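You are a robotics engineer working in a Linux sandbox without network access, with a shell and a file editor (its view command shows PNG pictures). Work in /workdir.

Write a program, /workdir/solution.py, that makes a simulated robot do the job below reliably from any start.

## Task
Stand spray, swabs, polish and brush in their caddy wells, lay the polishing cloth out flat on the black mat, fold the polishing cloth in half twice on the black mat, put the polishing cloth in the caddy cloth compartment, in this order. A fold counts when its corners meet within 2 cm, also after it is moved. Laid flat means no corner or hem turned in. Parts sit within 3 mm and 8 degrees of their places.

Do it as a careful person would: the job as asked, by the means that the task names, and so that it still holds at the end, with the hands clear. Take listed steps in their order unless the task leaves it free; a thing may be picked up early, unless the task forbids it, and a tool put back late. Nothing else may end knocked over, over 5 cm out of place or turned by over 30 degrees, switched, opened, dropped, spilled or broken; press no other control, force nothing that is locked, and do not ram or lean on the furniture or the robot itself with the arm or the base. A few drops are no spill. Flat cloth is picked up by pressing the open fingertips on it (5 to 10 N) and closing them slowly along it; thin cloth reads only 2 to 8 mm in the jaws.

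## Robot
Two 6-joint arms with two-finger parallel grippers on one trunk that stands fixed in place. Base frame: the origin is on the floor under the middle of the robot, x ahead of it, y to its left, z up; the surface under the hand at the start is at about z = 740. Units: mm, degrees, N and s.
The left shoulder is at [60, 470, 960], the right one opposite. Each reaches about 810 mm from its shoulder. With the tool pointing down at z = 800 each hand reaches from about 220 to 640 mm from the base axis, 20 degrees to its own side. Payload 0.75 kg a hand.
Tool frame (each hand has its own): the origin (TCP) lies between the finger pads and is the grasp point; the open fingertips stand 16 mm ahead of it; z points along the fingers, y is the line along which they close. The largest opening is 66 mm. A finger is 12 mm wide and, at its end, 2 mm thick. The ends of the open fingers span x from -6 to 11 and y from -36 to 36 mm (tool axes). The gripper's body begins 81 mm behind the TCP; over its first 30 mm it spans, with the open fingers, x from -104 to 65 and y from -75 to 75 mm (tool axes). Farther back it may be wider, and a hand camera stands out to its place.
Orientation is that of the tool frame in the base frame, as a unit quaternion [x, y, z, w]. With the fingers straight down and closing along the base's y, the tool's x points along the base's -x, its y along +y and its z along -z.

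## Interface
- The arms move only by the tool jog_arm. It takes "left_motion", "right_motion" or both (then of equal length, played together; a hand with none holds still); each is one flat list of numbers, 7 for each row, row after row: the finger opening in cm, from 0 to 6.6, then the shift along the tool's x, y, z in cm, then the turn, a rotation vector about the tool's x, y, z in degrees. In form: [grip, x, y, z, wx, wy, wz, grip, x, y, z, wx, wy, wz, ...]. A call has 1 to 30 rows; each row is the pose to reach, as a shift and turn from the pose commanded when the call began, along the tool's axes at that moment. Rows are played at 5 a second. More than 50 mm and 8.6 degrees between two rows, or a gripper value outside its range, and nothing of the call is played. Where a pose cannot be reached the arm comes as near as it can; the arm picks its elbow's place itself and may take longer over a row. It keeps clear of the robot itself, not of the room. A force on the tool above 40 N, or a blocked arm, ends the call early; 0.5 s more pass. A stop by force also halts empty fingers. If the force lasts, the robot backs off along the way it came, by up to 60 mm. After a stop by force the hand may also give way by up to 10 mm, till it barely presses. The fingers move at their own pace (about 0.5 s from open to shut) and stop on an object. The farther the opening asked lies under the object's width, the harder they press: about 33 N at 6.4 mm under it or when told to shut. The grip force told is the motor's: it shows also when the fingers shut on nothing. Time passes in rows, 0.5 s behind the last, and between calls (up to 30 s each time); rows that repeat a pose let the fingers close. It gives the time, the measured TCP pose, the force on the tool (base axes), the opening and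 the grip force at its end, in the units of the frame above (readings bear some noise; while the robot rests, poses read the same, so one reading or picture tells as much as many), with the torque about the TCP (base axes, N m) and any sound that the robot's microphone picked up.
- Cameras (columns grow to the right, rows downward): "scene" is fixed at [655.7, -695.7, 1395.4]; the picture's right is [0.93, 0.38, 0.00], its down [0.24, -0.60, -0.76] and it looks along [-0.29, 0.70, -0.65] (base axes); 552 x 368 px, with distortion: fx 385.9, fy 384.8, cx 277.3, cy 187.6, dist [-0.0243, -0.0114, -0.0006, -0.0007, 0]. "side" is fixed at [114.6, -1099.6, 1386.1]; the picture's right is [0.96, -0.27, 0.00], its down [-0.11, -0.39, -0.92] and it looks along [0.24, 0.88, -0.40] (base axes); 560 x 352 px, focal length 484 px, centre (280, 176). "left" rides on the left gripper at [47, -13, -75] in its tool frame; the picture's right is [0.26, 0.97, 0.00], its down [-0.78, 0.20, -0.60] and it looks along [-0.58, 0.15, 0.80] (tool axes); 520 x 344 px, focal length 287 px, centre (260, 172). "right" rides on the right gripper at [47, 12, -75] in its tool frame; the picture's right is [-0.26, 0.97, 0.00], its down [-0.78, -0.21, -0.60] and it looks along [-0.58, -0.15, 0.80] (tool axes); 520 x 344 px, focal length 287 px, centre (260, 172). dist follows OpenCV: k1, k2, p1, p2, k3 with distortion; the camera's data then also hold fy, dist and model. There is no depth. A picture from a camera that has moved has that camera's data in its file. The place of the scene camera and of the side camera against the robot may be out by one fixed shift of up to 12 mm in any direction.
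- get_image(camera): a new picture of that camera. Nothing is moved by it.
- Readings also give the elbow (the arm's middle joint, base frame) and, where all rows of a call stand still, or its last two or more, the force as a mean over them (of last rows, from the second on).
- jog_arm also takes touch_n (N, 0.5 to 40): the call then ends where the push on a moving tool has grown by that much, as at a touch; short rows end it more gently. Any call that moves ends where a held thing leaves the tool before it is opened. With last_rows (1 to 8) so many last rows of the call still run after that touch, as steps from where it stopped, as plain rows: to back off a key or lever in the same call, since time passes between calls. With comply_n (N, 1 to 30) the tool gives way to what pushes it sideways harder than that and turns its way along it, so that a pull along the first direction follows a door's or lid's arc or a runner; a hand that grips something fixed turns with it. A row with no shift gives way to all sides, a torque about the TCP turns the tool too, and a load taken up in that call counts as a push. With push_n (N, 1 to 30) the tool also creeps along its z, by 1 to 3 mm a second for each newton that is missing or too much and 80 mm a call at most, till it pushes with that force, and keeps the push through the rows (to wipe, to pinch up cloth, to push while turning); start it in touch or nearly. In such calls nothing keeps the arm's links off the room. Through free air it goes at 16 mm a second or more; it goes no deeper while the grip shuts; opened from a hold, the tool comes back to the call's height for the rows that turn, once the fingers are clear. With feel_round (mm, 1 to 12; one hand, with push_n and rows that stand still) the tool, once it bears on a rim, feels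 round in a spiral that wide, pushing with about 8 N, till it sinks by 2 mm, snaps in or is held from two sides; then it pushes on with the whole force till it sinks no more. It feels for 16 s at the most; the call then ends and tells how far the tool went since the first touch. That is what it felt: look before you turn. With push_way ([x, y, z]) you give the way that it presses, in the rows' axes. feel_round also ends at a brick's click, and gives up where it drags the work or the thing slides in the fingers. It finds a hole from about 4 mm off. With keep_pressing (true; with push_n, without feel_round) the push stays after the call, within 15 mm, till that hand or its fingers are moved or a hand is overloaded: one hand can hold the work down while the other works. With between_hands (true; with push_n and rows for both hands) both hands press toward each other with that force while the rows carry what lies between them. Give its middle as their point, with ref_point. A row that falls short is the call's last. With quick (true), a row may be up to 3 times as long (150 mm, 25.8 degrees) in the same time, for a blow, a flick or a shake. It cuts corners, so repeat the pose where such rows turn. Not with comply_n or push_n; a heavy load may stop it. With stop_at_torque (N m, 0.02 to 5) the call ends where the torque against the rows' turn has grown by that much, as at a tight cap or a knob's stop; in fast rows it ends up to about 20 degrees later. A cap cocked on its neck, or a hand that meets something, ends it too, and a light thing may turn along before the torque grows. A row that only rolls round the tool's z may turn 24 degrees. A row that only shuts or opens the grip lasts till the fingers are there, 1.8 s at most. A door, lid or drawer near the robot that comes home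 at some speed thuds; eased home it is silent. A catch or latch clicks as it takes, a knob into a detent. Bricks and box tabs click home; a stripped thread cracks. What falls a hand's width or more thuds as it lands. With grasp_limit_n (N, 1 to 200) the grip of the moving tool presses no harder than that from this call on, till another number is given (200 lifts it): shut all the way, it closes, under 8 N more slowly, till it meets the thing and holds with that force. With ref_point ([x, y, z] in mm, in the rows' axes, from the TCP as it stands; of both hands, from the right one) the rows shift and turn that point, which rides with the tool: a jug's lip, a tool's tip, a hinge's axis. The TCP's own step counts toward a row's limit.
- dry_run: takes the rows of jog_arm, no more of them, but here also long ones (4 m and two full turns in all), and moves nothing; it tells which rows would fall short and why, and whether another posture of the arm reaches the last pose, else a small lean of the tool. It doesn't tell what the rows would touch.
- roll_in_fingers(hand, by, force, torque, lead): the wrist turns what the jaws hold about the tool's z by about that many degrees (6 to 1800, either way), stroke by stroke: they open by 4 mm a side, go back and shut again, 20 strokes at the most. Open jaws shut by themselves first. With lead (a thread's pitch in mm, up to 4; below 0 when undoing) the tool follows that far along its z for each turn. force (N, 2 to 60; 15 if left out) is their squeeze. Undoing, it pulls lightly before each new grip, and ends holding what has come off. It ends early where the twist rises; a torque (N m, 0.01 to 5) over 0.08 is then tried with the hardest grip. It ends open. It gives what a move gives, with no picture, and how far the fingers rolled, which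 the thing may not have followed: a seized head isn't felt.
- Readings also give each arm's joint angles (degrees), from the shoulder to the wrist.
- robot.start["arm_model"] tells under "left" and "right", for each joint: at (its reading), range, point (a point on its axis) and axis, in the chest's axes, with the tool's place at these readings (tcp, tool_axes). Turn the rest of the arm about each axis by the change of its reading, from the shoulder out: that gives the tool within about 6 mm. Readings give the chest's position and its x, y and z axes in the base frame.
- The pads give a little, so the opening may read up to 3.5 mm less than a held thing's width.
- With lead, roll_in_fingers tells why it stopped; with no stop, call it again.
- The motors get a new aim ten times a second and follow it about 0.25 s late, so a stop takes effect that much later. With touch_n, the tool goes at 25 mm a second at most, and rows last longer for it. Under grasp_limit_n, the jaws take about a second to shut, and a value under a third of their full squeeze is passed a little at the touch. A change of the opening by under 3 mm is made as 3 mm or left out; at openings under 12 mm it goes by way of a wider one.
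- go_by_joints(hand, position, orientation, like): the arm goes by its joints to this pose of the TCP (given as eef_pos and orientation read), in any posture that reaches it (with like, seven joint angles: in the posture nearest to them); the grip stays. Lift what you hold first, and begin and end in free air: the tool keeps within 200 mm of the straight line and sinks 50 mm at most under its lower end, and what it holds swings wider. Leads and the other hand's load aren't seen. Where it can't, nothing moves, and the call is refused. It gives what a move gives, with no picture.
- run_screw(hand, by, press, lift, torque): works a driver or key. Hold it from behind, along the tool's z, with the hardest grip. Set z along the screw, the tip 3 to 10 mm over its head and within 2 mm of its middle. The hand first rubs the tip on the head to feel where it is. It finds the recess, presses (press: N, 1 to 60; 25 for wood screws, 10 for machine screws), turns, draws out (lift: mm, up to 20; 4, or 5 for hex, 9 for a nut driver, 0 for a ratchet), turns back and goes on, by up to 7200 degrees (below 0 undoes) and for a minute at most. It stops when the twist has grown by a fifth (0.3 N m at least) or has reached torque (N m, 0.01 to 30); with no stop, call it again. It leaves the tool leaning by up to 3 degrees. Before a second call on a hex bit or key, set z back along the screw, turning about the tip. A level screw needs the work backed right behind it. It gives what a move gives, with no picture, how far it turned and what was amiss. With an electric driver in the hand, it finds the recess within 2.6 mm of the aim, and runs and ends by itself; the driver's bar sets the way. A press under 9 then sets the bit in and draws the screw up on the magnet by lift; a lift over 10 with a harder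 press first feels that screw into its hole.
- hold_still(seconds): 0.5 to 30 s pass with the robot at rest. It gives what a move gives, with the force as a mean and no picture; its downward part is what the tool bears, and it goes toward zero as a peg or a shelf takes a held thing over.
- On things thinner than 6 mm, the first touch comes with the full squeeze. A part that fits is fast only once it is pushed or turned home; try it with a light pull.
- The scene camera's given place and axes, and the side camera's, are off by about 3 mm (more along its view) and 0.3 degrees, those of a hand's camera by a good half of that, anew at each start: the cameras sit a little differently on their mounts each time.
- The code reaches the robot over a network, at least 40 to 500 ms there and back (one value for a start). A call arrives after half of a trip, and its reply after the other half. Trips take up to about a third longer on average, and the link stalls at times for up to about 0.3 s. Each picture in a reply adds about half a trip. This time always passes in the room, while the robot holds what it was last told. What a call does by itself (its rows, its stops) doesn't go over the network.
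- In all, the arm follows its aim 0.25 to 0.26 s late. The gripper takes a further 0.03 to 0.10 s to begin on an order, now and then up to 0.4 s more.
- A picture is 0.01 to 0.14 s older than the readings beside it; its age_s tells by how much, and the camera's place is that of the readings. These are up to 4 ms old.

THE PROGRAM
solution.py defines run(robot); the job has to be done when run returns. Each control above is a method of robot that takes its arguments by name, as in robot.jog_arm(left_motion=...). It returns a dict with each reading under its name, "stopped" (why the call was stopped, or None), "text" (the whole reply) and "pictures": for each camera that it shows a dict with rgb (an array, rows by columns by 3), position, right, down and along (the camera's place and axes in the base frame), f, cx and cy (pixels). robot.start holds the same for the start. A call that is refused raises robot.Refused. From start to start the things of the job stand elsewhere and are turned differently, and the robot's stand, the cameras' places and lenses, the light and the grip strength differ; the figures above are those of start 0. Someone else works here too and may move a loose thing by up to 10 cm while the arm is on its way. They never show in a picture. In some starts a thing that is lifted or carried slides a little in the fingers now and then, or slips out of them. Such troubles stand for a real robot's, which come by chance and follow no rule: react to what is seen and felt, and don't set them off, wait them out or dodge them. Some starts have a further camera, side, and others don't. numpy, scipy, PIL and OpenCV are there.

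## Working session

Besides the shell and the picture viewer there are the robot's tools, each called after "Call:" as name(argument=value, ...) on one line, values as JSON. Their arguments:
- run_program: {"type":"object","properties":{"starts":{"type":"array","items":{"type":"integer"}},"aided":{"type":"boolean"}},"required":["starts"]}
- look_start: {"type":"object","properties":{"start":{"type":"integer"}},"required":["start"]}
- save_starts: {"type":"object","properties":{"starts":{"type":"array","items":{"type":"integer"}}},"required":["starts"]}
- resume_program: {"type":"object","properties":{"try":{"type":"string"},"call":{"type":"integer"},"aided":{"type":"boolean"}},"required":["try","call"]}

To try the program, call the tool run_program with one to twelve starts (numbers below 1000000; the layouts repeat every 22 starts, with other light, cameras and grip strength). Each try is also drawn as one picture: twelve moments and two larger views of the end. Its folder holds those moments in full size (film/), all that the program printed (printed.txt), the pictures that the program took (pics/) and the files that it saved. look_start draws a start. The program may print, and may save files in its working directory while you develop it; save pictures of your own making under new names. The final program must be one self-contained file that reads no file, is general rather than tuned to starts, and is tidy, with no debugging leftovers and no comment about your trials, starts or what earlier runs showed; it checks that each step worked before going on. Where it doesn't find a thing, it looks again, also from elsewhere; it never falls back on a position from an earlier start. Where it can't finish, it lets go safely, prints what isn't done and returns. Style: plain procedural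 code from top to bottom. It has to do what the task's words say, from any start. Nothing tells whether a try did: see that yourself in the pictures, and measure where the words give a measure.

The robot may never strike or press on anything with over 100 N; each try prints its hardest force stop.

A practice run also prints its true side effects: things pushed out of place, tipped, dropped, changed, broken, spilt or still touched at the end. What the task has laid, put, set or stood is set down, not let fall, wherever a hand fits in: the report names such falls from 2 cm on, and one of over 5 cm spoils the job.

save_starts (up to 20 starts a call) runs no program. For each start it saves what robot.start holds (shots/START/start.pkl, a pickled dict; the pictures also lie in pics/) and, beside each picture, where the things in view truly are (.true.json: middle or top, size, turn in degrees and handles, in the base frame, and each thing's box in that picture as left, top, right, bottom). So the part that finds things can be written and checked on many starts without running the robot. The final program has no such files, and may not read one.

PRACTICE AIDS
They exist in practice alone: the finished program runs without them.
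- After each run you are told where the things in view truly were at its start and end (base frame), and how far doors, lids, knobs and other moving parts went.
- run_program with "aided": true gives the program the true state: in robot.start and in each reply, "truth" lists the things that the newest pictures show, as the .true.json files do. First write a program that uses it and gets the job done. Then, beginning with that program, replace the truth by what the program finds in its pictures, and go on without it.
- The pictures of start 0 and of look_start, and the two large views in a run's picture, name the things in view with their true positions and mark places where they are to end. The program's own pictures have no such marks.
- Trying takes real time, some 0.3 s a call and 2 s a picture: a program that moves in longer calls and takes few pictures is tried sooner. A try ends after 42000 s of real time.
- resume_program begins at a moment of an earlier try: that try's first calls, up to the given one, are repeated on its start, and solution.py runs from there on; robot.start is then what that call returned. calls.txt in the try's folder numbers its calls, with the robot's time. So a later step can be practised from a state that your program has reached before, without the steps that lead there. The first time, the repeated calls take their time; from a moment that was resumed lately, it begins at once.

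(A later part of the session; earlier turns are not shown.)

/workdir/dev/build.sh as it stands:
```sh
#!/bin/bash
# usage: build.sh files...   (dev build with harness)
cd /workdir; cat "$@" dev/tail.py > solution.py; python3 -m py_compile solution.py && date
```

```bash
cd /workdir; X=hold python dev/sum.py runs/040_start{132,134,135,139,141,143} | sed -E 's/ (shut|thick|TRY tip)[^;]*;//g; s/ \([-0-9,()]*\)//; s/ o[01]\.[0-9]*//; s/ top[0-9]+;/;/g; s/TRY //g; s/<run_path.*//' | awk '/==/{print;on=0;next} /fold1|turn/{on=1} on{print}' | cut -c1-170
```

```text
== 040_start132 {redo=1,redo1=0,h=15} real 7143 
 299 fold1 s0.51 152x308 S144,299,142,301 d1,4,7,1 h4 D8,7,296,296,290,302 top12 | LOSTr; walk 3.90 D3,4,221,216,218,219;
 403 fold2 s0.27 159x160 S140,151,153,144 d3,17,5,4 h3 D4,9,9,4,4,12 top18 | LOSTr; unfold True 12.50 125 spread;
 454 unfold s0.48 156x286 S140,278,144,280 d1,6,5,9 h6 D6,2,273,269,275,267 top22 | unfold True 0.00 266 spread;
 504 spread s0.96 295x301 S284,295,282,284 d6,6,5,8 h5 D282,277,283,294,406,397 top12 |
 552 iron s0.97 297x302 S286,295,283,287 d4,7,2,5 h5 D285,277,287,294,411,397 top12 |
 597 iron s0.99 304x302 S294,297,296,291 d2,4,1,0 h3 D294,292,290,296,409,420 top6 |
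 641 fold1 s0.50 151x305 S141,298,141,300 d1,5,6,6 h2 D4,3,296,297,294,299 top13 | LOSTl; LOSTr; walk 5.00 D11,28,217,180,192,205;
 742 fold2 s0.26 162x157 S146,139,143,145 d9,7,12,5 h4 D13,30,24,13,24,20 top25 | unfold True 12.50 123 spread;
 791 unfold s0.35 287x150 S193,138,255,143 d3,21,2,5 h4 D18,216,20,254,236,38 top23 | LOSTr; unfold True 12.50 130 spread;
 842 unfold s0.33 272x147 S170,135,257,154 d3,18,1,4 h4 D12,211,38,259,248,48 top27 | unfold True 12.50 130 spread;
 892 unfold s0.34 284x151 S194,137,266,141 d5,17,3,1 h8 D12,222,38,264,256,46 top23 | unfold True 12.50 130 spread;
 942 unfold s0.34 282x153 S206,136,264,120 d4,22,1,4 h7 D9,212,36,255,247,45 top24 | LOSTr; unfold True 12.50 122 spread;
 994 unfold s0.42 153x260 S135,236,145,258 d7,2,2,9 h10 D72,19,150,236,168,218 top33 | OOR; None ['the right forearm leant on something,; unfold True 0.00 228 spread;
 1044 spread s0.86 287x291 S257,284,276,248 d10,9,6,13 h16 D271,253,280,246,381,360 top22 |
== 040_start134 {redo=1,redo1=0,h=17} real 6433 
 248 fold1 s0.49 153x301 S135,298,144,291 d1,9,6,1 h11 D2,13,297,296,298,295 top22 | walk 3.80 D3,13,214,215,217,212;
 352 fold2 s0.26 158x157 S149,140,148,141 d5,15,3,5 h2 D14,14,15,8,22,8 top26 | OOR; unfold True 12.50 122 spread;
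 408 unfold s0.20 139x168 S116,104,135,141 d12,4,1,35 h17 D36,40,61,12,25,35 top33 | put back [7.7,0.0] D28,39,39,13,16,38; unfold True 12.50 93 miss;
 445 miss s0.21 144x172 S116,103,136,145 d14,4,38,10 h18 D57,41,72,14,44,37 top33 | LOSTr; OOR; unfold True 25.00 91 spread;
 500 unfold s0.38 180x243 S120,183,178,200 d18,14,10,42 h16 D67,67,90,183,153,135 top32 | put back [2.2,8.6] D66,73,90,170,146,139; OOR; unfold True 0.00 179 miss;
 538 miss s0.38 183x236 S114,192,180,196 d23,7,11,31 h15 D76,72,94,187,160,143 top30 | put back [2.2,8.6] D67,48,127,177,160,162; unfold True 12.50 185 miss;
 576 miss s0.39 184x237 S116,191,181,201 d23,11,8,28 h16 D79,55,110,185,159,154 top30 | put back [0.0,2.6] D70,59,111,191,164,153; OOR; unfold True 25.00 186 miss;
 613 miss s0.39 180x242 S117,208,176,203 d20,15,5,20 h16 D80,59,121,191,174,155 top30 | LOSTr; OOR; stopped in row 9 (left hand): the arm was bl; None ['the left wrist le
 669 spread s0.55 296x226 S262,185,241,168 d52,10,10,1 h29 D185,244,119,171,296,212 top45 | OOR; hold 4 0.06 258 ['c2:1','c1:12'];
 722 turn s0.68 270x290 S231,252,175,286 d43,3,1,24 h19 D242,263,112,208,320,269 top33 | LOSTl; hold 0 0.46 295 ['',''];
 773 spread s0.79 254x300 S250,289,228,294 d1,4,1,2 h8 D292,289,194,219,350,363 top19 | LOSTr; LOSTl; hold 9 0.10 295 ['',''];
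 825 spread s0.79 257x299 S254,292,225,291 d1,4,2,1 h11 D294,291,191,223,350,365 top22 | hold 0 0.20 280 ['c2:12','c1:0'];
 875 turn s0.88 275x301 S236,293,259,295 d24,5,1,8 h6 D277,287,261,221,394,346 top20 | hold 0 0.08 236 ['c0:5',''];
 925 spread s0.91 284x302 S268,290,270,289 d9,8,1,2 h17 D275,289,270,259,398,375 top18 |
== 040_start135 {redo=0,redo1=1,h=15} real 4626 
 344 fold1 s0.51 152x306 S144,299,146,301 d2,5,4,2 h1 D4,7,296,298,301,294 top11 | unfold False 25.00 288 turn;
 394 turn s0.84 278x302 S273,283,221,299 d6,16,1,3 h7 D187,278,290,299,351,393 top26 | hold 0 0.15 295 ['c3:5','c2:5'];
 444 spread s0.97 289x307 S277,296,278,295 d6,4,7,4 h4 D277,276,296,294,409,400 top13 |
 483 draw s0.99 302x303 S289,283,289,297 d8,4,5,6 h7 D288,289,284,298,412,408 top12 |
 531 iron s1.01 303x304 S292,292,289,297 d4,4,4,6 h3 D288,291,295,298,420,409 top7 |
 577 iron s0.96 306x299 S288,296,288,293 d1,1,2,2 h4 D288,288,296,292,402,422 top6 |
 621 fold1 s0.50 153x303 S136,298,140,297 d12,4,6,1 h2 D5,16,298,297,297,299 top18 | walk 3.70 D17,41,224,270,255,240;
 717 fold2 s0.28 174x162 S126,135,170,143 d10,21,25,6 h9 D26,41,13,3,27,40 top28 | put back [2.2,9.6] D24,24,38,31,23,50; unfold True 12.50 103 miss;
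 760 miss s0.28 175x161 S152,108,171,144 d8,23,26,6 h12 D26,37,7,11,34,31 top25 | unfold True 25.00 100 spread;
 811 unfold s0.48 183x296 S128,257,168,291 d23,6,5,1 h36 D163,182,247,160,238,287 top31 | unfold True 0.00 243 spread;
 861 spread s0.81 285x273 S272,216,281,259 d6,28,5,4 h20 D209,279,235,271,367,331 top32 | None ['the left forearm leant on something, ; hold 1 0.24 295 ['c2:10','c1:6'];
 911 spread s0.97 294x301 S278,290,284,293 d7,6,5,9 h6 D290,293,274,279,403,401 top14 |
 950 draw s0.99 304x300 S290,280,293,294 d7,5,3,9 h7 D281,294,289,291,408,410 top12 |
== 040_start139 {redo=1,redo1=0,h=17} real 6271 
 344 fold1 s0.51 153x303 S143,299,145,298 d2,4,5,3 h3 D3,5,297,296,295,298 top10 | LOSTr; walk 4.00 D5,7,214,222,217,218;
 451 fold2 s0.27 160x155 S151,146,155,146 d3,6,2,3 h2 D10,9,6,6,12,11 top16 | unfold True 12.50 138 spread;
 501 unfold s0.51 193x316 S144,250,195,256 d13,7,0,60 h29 D152,177,223,184,165,331 top29 | unfold True 0.00 240 spread;
 551 spread s0.91 288x301 S278,294,275,264 d17,6,6,1 h6 D273,275,239,294,366,396 top18 |
 590 draw s0.94 297x296 S284,280,289,267 d28,3,3,3 h9 D288,289,264,279,392,399 top25 | hold 0 9 260 ['c1:4','c0:11'];
 641 turn s0.84 268x300 S221,290,251,297 d7,31,7,4 h11 D190,231,271,295,342,361 top21 | hold 0 0.17 295 ['c2:4','c3:5'];
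 691 spread s0.96 294x300 S280,294,275,295 d11,5,4,5 h5 D279,273,292,294,405,400 top15 |
 730 draw s0.99 305x299 S290,287,290,294 d8,3,3,5 h6 D289,288,284,295,411,407 top10 |
 776 iron s0.99 303x300 S286,293,292,296 d7,6,3,2 h4 D287,290,292,297,419,406 top8 |
 822 iron s1.01 303x303 S294,297,293,297 d4,5,2,2 h4 D295,291,295,298,418,416 top7 |
 865 fold1 s0.50 150x305 S141,298,143,299 d1,5,4,2 h2 D3,5,295,299,298,296 top14 | LOSTr; walk 5.00 D4,9,216,227,224,219;
 971 fold2 s0.26 151x169 S145,159,143,141 d4,5,8,1 h3 D13,15,43,33,34,46 top24 | unfold True 12.50 152 spread;
 1020 unfold s0.27 166x186 S138,165,113,151 d10,18,11,11 h11 D163,116,219,9,159,110 top36 | LOSTr; unfold True 12.50 131 spread;
 1071 unfold s0.28 168x177 S152,139,131,155 d13,19,15,18 h8 D91,147,228,55,141,154 top33 | unfold True 12.50 119 spread;
== 040_start141 {redo=1,redo1=0,h=15} real 5772 
 298 fold1 s0.50 153x305 S140,301,144,297 d1,7,8,2 h4 D5,8,297,297,294,300 top12 | walk 2.10 D19,32,225,273,256,243; walk 4.80 D27,34,188,246,221,214;
 460 fold2 s0.28 167x164 S153,132,158,139 d12,19,14,2 h6 D32,32,13,17,29,40 top31 | unfold True 12.50 122 spread;
 509 unfold s0.48 154x290 S133,280,142,283 d2,9,7,8 h6 D10,32,252,271,281,242 top24 | put back [0.0,2.6] D15,33,250,272,279,243; unfold True 0.00 267 miss;
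 546 miss s0.47 155x298 S134,291,122,288 d2,17,11,4 h5 D13,32,258,277,285,250 top20 | unfold True 12.50 218 spread;
 607 spread s0.94 302x297 S281,286,262,260 d6,16,7,33 h8 D277,252,269,291,407,361 top18 | hold 15 0.04 280 ['c1:7','c0:12'];
 657 turn s0.79 264x308 S243,298,214,288 d13,4,5,4 h10 D229,188,254,285,384,287 top24 | put back [0.0,2.6] D210,191,255,287,383,282; hold 0 0.39 295 ['c2:3','c3:10'];
 694 miss s0.81 264x311 S250,303,223,289 d5,4,3,3 h10 D233,198,257,290,389,299 top24 | hold 0 0.08 279 ['c2:8','c3:8'];
 745 spread s0.97 304x302 S291,289,265,292 d9,1,19,10 h5 D281,265,277,289,403,383 top18 |
 784 draw s0.98 306x301 S296,274,291,295 d9,2,8,8 h8 D289,289,270,293,410,396 top14 |
 823 draw s0.99 306x300 S295,278,290,296 d8,2,9,7 h8 D288,287,274,292,409,398 top13 |
 869 iron s0.99 307x300 S293,285,291,296 d7,0,9,4 h5 D288,288,281,293,417,396 top12 | OOR;
 914 fold1 s0.51 150x312 S142,307,129,301 d2,4,18,2 h3 D15,24,285,294,304,275 top18 | unfold False 25.00 277 turn;
 965 turn s0.84 260x303 S233,288,253,299 d2,2,8,6 h4 D206,225,286,290,363,357 top17 | LOSTl; hold 0 0.08 295 ['',''];
 1016 spread s0.83 254x303 S245,289,248,298 d1,4,6,1 h6 D219,220,285,288,365,357 top19 |
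== 040_start143 {redo=0,redo1=1,h=17} real 5967 
 246 fold1 s0.51 152x305 S143,301,144,302 d1,6,4,2 h3 D4,6,297,296,293,301 top11 | unfold False 25.00 290 turn;
 297 turn s0.80 265x303 S192,297,257,296 d4,9,12,9 h4 D231,142,288,294,371,311 top22 | LOSTl; LOSTr; hold 0 0.70 295 ['',''];
 349 spread s0.85 257x307 S249,291,247,298 d0,7,5,3 h5 D223,223,293,293,374,362 top19 |
 378 draw s0.91 275x303 S264,291,265,298 d4,4,2,8 h4 D241,238,288,292,379,373 top11 | LOSTr; LOSTl; hold 0 9 287 ['c3:24','c2:24'];
 432 turn s0.81 248x303 S231,298,226,298 d2,7,12,6 h4 D207,182,296,286,351,348 top26 | hold 0 0.89 295 ['c0:3','c1:6'];
 482 spread s0.95 288x304 S272,297,272,298 d2,5,10,5 h5 D259,272,297,287,405,384 top19 |
 521 draw s1.00 302x302 S286,295,285,297 d3,5,8,7 h3 D272,287,296,284,411,394 top19 |
 569 iron s1.00 300x305 S287,301,287,297 d3,5,6,2 h3 D276,288,296,288,419,392 top19 | OOR;
 613 fold1 s0.51 149x307 S142,302,139,303 d2,6,6,0 h2 D31,5,297,288,300,285 top22 | walk 2.20 D33,4,268,246,265,249; walk 0.20 D33,5,243,220,239,224;
 766 slip s0.43 156x275 S142,270,143,261 d0,6,5,6 h21 D33,4,271,248,267,251 top36 | unfold False 25.00 259 turn;
 818 turn s0.43 168x285 S108,240,136,283 d50,0,10,10 h21 D37,142,211,240,233,200 top27 | hold 0 0.28 295 ['',''];
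 868 spread s0.57 186x334 S182,293,134,303 d21,1,14,1 h24 D74,123,293,278,347,236 top26 | hold 1 0.17 295 ['c1:6','c0:0'];
 919 turn s0.93 286x302 S268,289,265,295 d5,9,6,9 h3 D264,269,287,295,403,386 top16 | hold 0 0.14 295 ['c3:1','c2:4'];
 979 spread s0.85 281x303 S267,291,214,295 d10,9,9,7 h16 D215,269,291,278,399,344 top25 |
```

```bash
cd /workdir && X=hold python dev/sum.py runs/040_start{145,146,147,149,151,152} | sed -E 's/ (shut|thick|TRY tip)[^;]*;//g; s/ \([-0-9,()]*\)//; s/ o[01]\.[0-9]*//; s/ top[0-9]+;/;/g; s/TRY //g; s/<run_path.*//' | awk '/==/{print;on=0;next} /fold1|turn/{on=1} on{print}' | cut -c1-150
```

```text
== 040_start145 {redo=1,redo1=0,h=15} real 5516 
 340 fold1 s0.51 153x309 S138,304,149,296 d2,6,5,4 h2 D6,10,295,298,305,289 top12 | LOSTr; walk 4.20 D1,3,220,221,222,220;
 442 fold2 s0.27 158x154 S148,146,153,147 d3,6,4,4 h2 D7,7,7,4,8,9 top14 | unfold True 12.50 137 spread;
 491 unfold s0.49 167x298 S127,277,163,266 d10,3,6,12 h14 D88,133,275,196,209,299 top24 | unfold True 0.00 269 spread;
 540 spread s0.96 295x301 S275,298,277,288 d7,6,7,10 h5 D276,274,287,297,405,397 top14 |
 579 draw s0.99 307x300 S289,285,293,289 d8,5,4,7 h6 D290,291,289,287,410,407 top14 |
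 625 iron s0.99 307x299 S293,287,290,291 d7,5,4,6 h5 D292,290,290,290,415,405 top11 |
 661 iron s1.00 302x302 S289,298,291,288 d6,7,6,4 h2 D291,290,288,298,415,410 top8 | LOSTr;
 707 fold1 s0.51 152x306 S140,298,147,302 d2,7,5,3 h2 D6,7,293,297,300,290 top12 | walk 6.70 D11,12,234,212,223,223;
 807 fold2 s0.28 171x160 S137,155,148,144 d8,11,22,3 h7 D14,35,29,6,13,40 top28 | put back [0.0,3.5] D26,28,27,33,7,44; OOR; unfold True 12.50 102 mis
 844 miss s0.27 168x157 S149,142,144,144 d6,9,25,4 h7 D10,34,31,22,13,35 top22 | OOR; None ['the right wrist leant on something, u; OOR; stopped in ro
 925 unfold s0.27 191x161 S156,150,150,119 d19,15,8,16 h23 D107,4,48,131,52,127 top68 | LOSTr; OOR; LOSTl; OOR; stopped in row 4 (left hand): the arm 
 1000 unfold s0.34 269x197 S284,46,244,153 d64,62,43,2 h54 D226,195,161,242,35,255 top64 | unfold True 12.50 228 None; LOSTr; hold 3 0.05 236 ['c3:4',
 1051 turn s0.42 178x301 S119,174,160,299 d1,40,10,40 h21 D220,153,177,234,27,296 top44 | hold 43 0.08 280 ['','c1:1'];
== 040_start146 {redo=1,redo1=0,h=17} real 4902 
 298 fold1 s0.50 153x306 S141,302,145,296 d1,4,7,2 h5 D6,8,295,297,292,300 top11 | walk 4.00 D6,9,211,219,213,217;
 401 fold2 s0.27 161x153 S149,142,157,144 d4,8,5,4 h2 D17,12,16,3,19,14 top20 | unfold True 12.50 132 spread;
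 450 unfold s0.53 203x295 S142,274,199,244 d9,9,3,15 h15 D136,153,275,173,185,317 top31 | unfold True 0.00 264 spread;
 500 spread s0.95 295x301 S285,295,280,279 d7,6,8,2 h4 D282,280,278,294,404,398 top11 |
 538 draw s0.99 306x298 S292,284,292,295 d6,2,5,4 h8 D288,291,295,283,409,409 top12 |
 585 iron s1.00 305x300 S291,287,294,296 d5,2,5,3 h6 D288,293,296,286,411,412 top11 | put back [2.3,0.7] D259,259,293,293,392,392;
 625 fold1 s0.90 280x300 S260,289,273,290 d4,3,8,3 h8 D256,271,290,287,393,389 top22 |
 664 draw s0.98 303x299 S294,282,292,295 d5,2,4,4 h8 D290,289,296,280,408,410 top12 |
 711 iron s1.01 302x303 S294,294,295,295 d4,3,4,2 h4 D291,293,296,293,413,418 top6 |
 754 fold1 s0.50 150x302 S140,297,142,300 d5,4,4,3 h1 D8,2,297,295,297,295 top13 | walk 7.90 D10,11,237,217,226,228;
 859 fold2 s0.27 162x165 S146,152,150,146 d5,1,16,2 h4 D7,23,12,33,34,11 top18 | LOSTr; unfold True 12.50 141 spread;
 909 unfold s0.24 152x158 S148,130,150,147 d3,4,3,9 h6 D66,27,43,111,64,101 top28 |
 947 stow s0.26 160x168 S144,147,146,142 d10,2,18,2 h9 D3,24,30,53,52,30 top32 |
== 040_start147 {redo=0,redo1=1,h=15} real 5480 
 304 fold1 s0.51 153x306 S144,300,147,301 d1,4,4,1 h2 D4,7,297,297,295,300 top11 | LOSTl; OOR; unfold False 25.00 289 turn;
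 355 turn s0.52 199x304 S114,291,116,283 d59,25,12,1 h28 D25,179,280,219,233,282 top29 | put back [2.6,0.0] D24,181,277,222,238,277; hold 0 0.03 295 [
 392 miss s0.53 201x300 S122,292,126,287 d63,22,11,1 h32 D23,176,278,223,240,274 top24 | hold 0 0.04 295 ['c0:2','c2:23'];
 443 spread s0.41 217x317 S139,161,208,308 d5,16,15,1 h63 D234,239,268,200,285,46 top40 | hold 2 0.04 236 ['c1:6',''];
 494 turn s0.81 273x293 S253,282,233,258 d17,12,12,10 h9 D230,247,283,241,355,353 top27 | hold 0 0.11 295 ['c3:2','c2:14'];
 545 spread s0.90 279x303 S266,290,274,275 d15,4,4,5 h11 D269,266,290,261,380,387 top20 |
 574 draw s0.95 301x298 S284,282,287,279 d19,5,2,10 h14 D284,284,281,265,389,398 top13 | LOSTl; hold 0 9 270 ['c3:6','c2:11'];
 627 turn s0.84 270x298 S229,287,232,293 d3,25,30,8 h8 D202,204,294,239,332,336 top21 | LOSTl; hold 0 0.15 295 ['c0:1','c1:4'];
 678 spread s0.95 291x302 S283,277,269,293 d4,16,8,13 h5 D252,275,294,270,386,385 top27 |
 706 draw s0.98 300x300 S293,275,287,295 d5,14,2,9 h6 D272,286,294,257,392,392 top21 |
 750 iron s0.93 292x308 S288,272,289,291 d2,10,8,4 h7 D271,281,291,267,405,379 top21 | hold 0 9 286 ['c0:7','c1:3'];
 800 turn s0.76 241x303 S224,295,225,276 d14,3,2,14 h7 D183,176,288,270,337,326 top24 | hold 0 0.08 261 ['c3:21','c2:18'];
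 851 spread s0.79 244x305 S228,295,211,295 d7,7,3,19 h6 D198,218,293,255,353,334 top22 | hold 1 0.12 280 ['c1:16','c0:16'];
 902 turn s0.88 279x302 S235,288,272,284 d11,10,7,11 h5 D273,229,287,288,392,370 top15 | hold 0 0.30 295 ['c3:6','c2:6'];
== 040_start149 {redo=1,redo1=0,h=17} real 6328 
 316 fold1 s0.50 154x304 S141,299,148,293 d1,7,4,2 h7 D3,7,296,295,293,299 top12 | LOSTr; walk 4.00 D4,9,232,241,237,236;
 424 fold2 s0.27 163x157 S142,148,158,143 d3,12,5,4 h3 D13,13,10,4,10,18 top18 | unfold True 12.50 124 spread;
 473 unfold s0.59 214x301 S149,265,163,281 d24,4,1,65 h10 D161,201,263,162,193,339 top56 | unfold True 0.00 258 spread;
 523 spread s0.90 288x300 S276,295,279,254 d8,8,10,9 h22 D276,279,254,296,394,387 top24 |
 562 draw s0.97 302x299 S290,274,291,293 d5,5,5,5 h7 D290,290,292,275,409,402 top19 |
 606 iron s0.97 299x302 S289,295,289,292 d3,3,4,1 h3 D288,289,291,296,404,419 top7 | OOR;
 650 fold1 s0.50 152x302 S139,298,144,297 d2,5,8,2 h3 D5,3,298,296,296,298 top12 | walk 3.80 D4,11,228,216,217,227;
 749 fold2 s0.29 173x173 S150,141,169,145 d2,4,30,2 h7 D9,17,34,42,51,25 top18 | unfold True 12.50 132 spread;
 799 unfold s0.46 197x281 S196,280,163,175 d17,6,14,3 h36 D216,128,125,280,246,244 top40 | unfold True 0.00 263 spread;
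 849 spread s0.90 292x299 S269,292,244,279 d11,7,12,27 h23 D237,268,292,284,399,365 top27 | hold 11 0.08 295 ['c3:1','c2:6'];
 909 spread s0.94 292x300 S281,288,278,274 d6,6,10,11 h11 D256,279,289,278,405,373 top14 |
 947 draw s0.97 300x298 S291,276,276,294 d6,3,7,17 h9 D272,291,276,284,408,385 top14 | hold 0 9 263 ['c3:24','c2:1'];
 1003 turn s0.90 273x302 S255,298,270,292 d3,2,3,8 h6 D249,230,289,290,374,376 top18 | hold 0 0.60 295 ['c0:2','c1:7'];
 1064 spread s0.93 285x302 S268,295,277,293 d1,5,3,3 h7 D269,268,292,291,405,387 top18 |
== 040_start151 {redo=0,redo1=0,h=15} real 5510 
 268 turn s0.81 247x318 S245,302,227,295 d3,0,6,7 h9 D216,211,294,281,372,344 top24 | hold 0 1.19 295 ['c0:4','c1:10'];
 318 spread s0.94 288x302 S277,298,278,291 d2,4,4,3 h11 D264,275,291,291,408,385 top22 |
 357 draw s1.00 306x300 S291,289,291,296 d4,2,3,9 h7 D277,289,296,281,413,394 top23 |
 405 iron s1.00 302x303 S290,292,290,293 d3,5,9,8 h2 D275,291,292,291,416,396 top22 | OOR;
 449 fold1 s0.50 149x308 S140,298,136,301 d3,6,14,2 h1 D30,10,296,290,305,281 top27 | unfold False 25.00 288 turn;
 500 turn s0.85 265x304 S223,296,261,293 d4,7,10,6 h4 D225,201,293,291,365,356 top25 | hold 0 1.05 295 ['',''];
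 550 spread s0.78 239x302 S211,297,235,297 d4,8,5,3 h3 D198,189,295,291,360,342 top24 | hold 0 0.17 280 ['c2:12',''];
 601 turn s0.81 244x303 S235,298,233,297 d3,5,2,3 h3 D207,212,294,296,367,356 top18 | LOSTl; hold 0 1.10 295 ['',''];
 652 spread s0.85 255x304 S251,295,248,292 d2,5,3,5 h4 D232,229,288,294,376,367 top17 |
 681 draw s0.90 277x301 S263,293,272,294 d3,4,1,1 h6 D258,241,291,288,391,373 top13 | hold 0 9 289 ['c0:13',''];
 732 turn s0.75 239x303 S190,301,225,297 d4,8,15,6 h4 D183,183,275,296,340,338 top26 | hold 0 1.15 295 ['c3:4','c2:11'];
 783 spread s0.92 283x302 S260,293,275,294 d2,6,6,6 h4 D273,251,283,294,391,388 top17 |
 822 draw s0.98 298x303 S288,286,289,295 d7,5,2,7 h7 D287,284,276,295,408,400 top12 |
 856 iron s1.00 300x302 S286,293,291,293 d7,5,4,7 h3 D288,282,285,294,408,405 top12 | OOR;
 901 fold1 s0.49 147x305 S133,298,134,302 d3,11,3,4 h2 D11,18,283,295,294,285 top17 | walk 4.20 D11,19,226,244,240,230;
== 040_start152 {redo=0,redo1=0,h=17} real 5102 
 268 turn s0.78 269x291 S256,288,252,244 d4,4,18,1 h14 D224,235,243,275,345,348 top33 | hold 0 0.41 295 ['c0:4','c1:10'];
 319 spread s0.94 292x302 S283,293,259,291 d5,8,8,5 h12 D244,285,291,283,398,380 top23 |
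 358 draw s0.98 305x302 S290,289,277,296 d5,9,1,7 h6 D263,290,295,279,411,386 top22 |
 408 iron s0.98 302x303 S286,288,286,296 d4,6,8,2 h3 D271,287,296,286,420,385 top23 |
 453 fold1 s0.52 158x322 S142,318,109,300 d1,7,32,5 h9 D42,21,298,286,319,265 top25 | unfold False 25.00 255 turn;
 504 turn s0.92 285x300 S252,288,269,295 d6,6,14,7 h5 D258,252,296,279,389,379 top24 | hold 0 0.20 295 ['c0:4','c1:8'];
 554 spread s0.91 276x303 S268,292,255,294 d3,6,10,3 h8 D242,268,293,283,391,377 top23 |
 593 draw s0.98 299x301 S287,286,282,297 d5,6,7,6 h4 D269,289,297,276,411,387 top23 |
 640 iron s0.99 302x302 S287,288,288,297 d5,6,9,3 h3 D272,287,297,286,419,389 top23 |
 684 fold1 s0.52 159x319 S139,296,132,302 d1,5,30,13 h6 D38,18,297,287,315,269 top23 | put back [3.2,1.9] D30,37,254,264,277,242; unfold False 25.00 2
 727 miss s0.50 153x319 S139,293,133,293 d2,4,29,10 h8 D37,22,290,283,312,261 top24 | unfold False 37.50 253 turn;
 778 turn s0.55 242x284 S119,277,234,227 d6,11,12,45 h21 D231,27,275,279,301,267 top36 | hold 2 0.02 236 ['c0:12',''];
 828 spread s0.51 250x291 S102,287,232,274 d330,28,14,64 h54 D223,72,272,284,344,234 top46 | LOSTl; OOR; hold 5 0.12 295 ['c2:10','c3:9'];
 880 turn s0.90 285x302 S253,289,277,293 d3,9,2,7 h4 D275,253,296,288,381,405 top26 | hold 0 0.19 295 ['c0:5','c1:8'];
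 931 spread s0.94 285x303 S278,292,278,296 d3,8,1,3 h4 D273,277,296,290,400,403 top12 |
```

```bash
cd /workdir && wc -l src/*.py dev/v.py dev/common.py dev/tail.py && cat dev/v.py && cat dev/b.sh && cat src/z_main.py
```

```text
  595 src/a_core.py
  368 src/b_bottles.py
  306 src/c_hands.py
  138 src/c_see.py
  432 src/d_cloth.py
   26 src/z_main.py
   12 dev/v.py
   25 dev/common.py
   44 dev/tail.py
 1946 total
STARTS=[132+k for k in (0,2,3,7,9,11,13,14,15,17,19,20)]
def variant(k):
    V.update(steps=19,redo=int(k<10 and k%3!=2),redo1=int(k<10 and k%3==2),wide=8,inset=17.0,spine=7.0,square=30,first=35.0,H=28,count=4,
             open=40.0,h=[15,17][k%2],lift=12,near=40,room=22,shut=3.0)
    dbg('variant',{k:V[k] for k in ('redo','redo1','h')})
def run(robot):
    begin(robot); variant(STARTS.index(START))
    park(*HANDS); find_mat(); find_caddy(); snap('scene')
    near={n:truth(TRUE[n]) and (np.abs(to_frame(frame('mat'),truth(TRUE[n])['centre']))<MAT_HALF+45).all() for n in BOTTLES}
    for n in BOTTLES:
        if near[n]: stand_bottle(n)
    fold_and_stow_cloth()
cd /workdir; dev/build.sh src/a_core.py src/b_bottles.py src/c_see.py src/c_hands.py src/d_cloth.py src/z_main.py dev/common.py ${1:-dev/v.py}


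# ---------------------------------------------------------------- the job

def set_down():
    """Lowers whatever a hand still holds till it bears on something, and lets go of it."""
    for hand in HANDS:
        if S.opening[hand] < 1 and grip_width(hand) > 0.7:
            creep(hand, at(pose(hand)[0], TABLE + TIP + 8), aim(hand)[1], 6, free_above=np.inf)
            set_grip(hand, min(grip_width(hand) + 22, OPEN))


def run(robot):
    begin(robot); variant(STARTS.index(START))
    try:
        park(*HANDS)
        find_mat()
        find_caddy()
        for name in BOTTLES:
            stand_bottle(name)
        fold_and_stow_cloth()
    except (Unfinished, robot.Refused) as reason:
        set_down()
        undone = [name for name in BOTTLES if name not in S.filled] + ["polishing cloth"]
        print(f"Not done: {', '.join(undone)} ({reason})")
    park(*HANDS)
```

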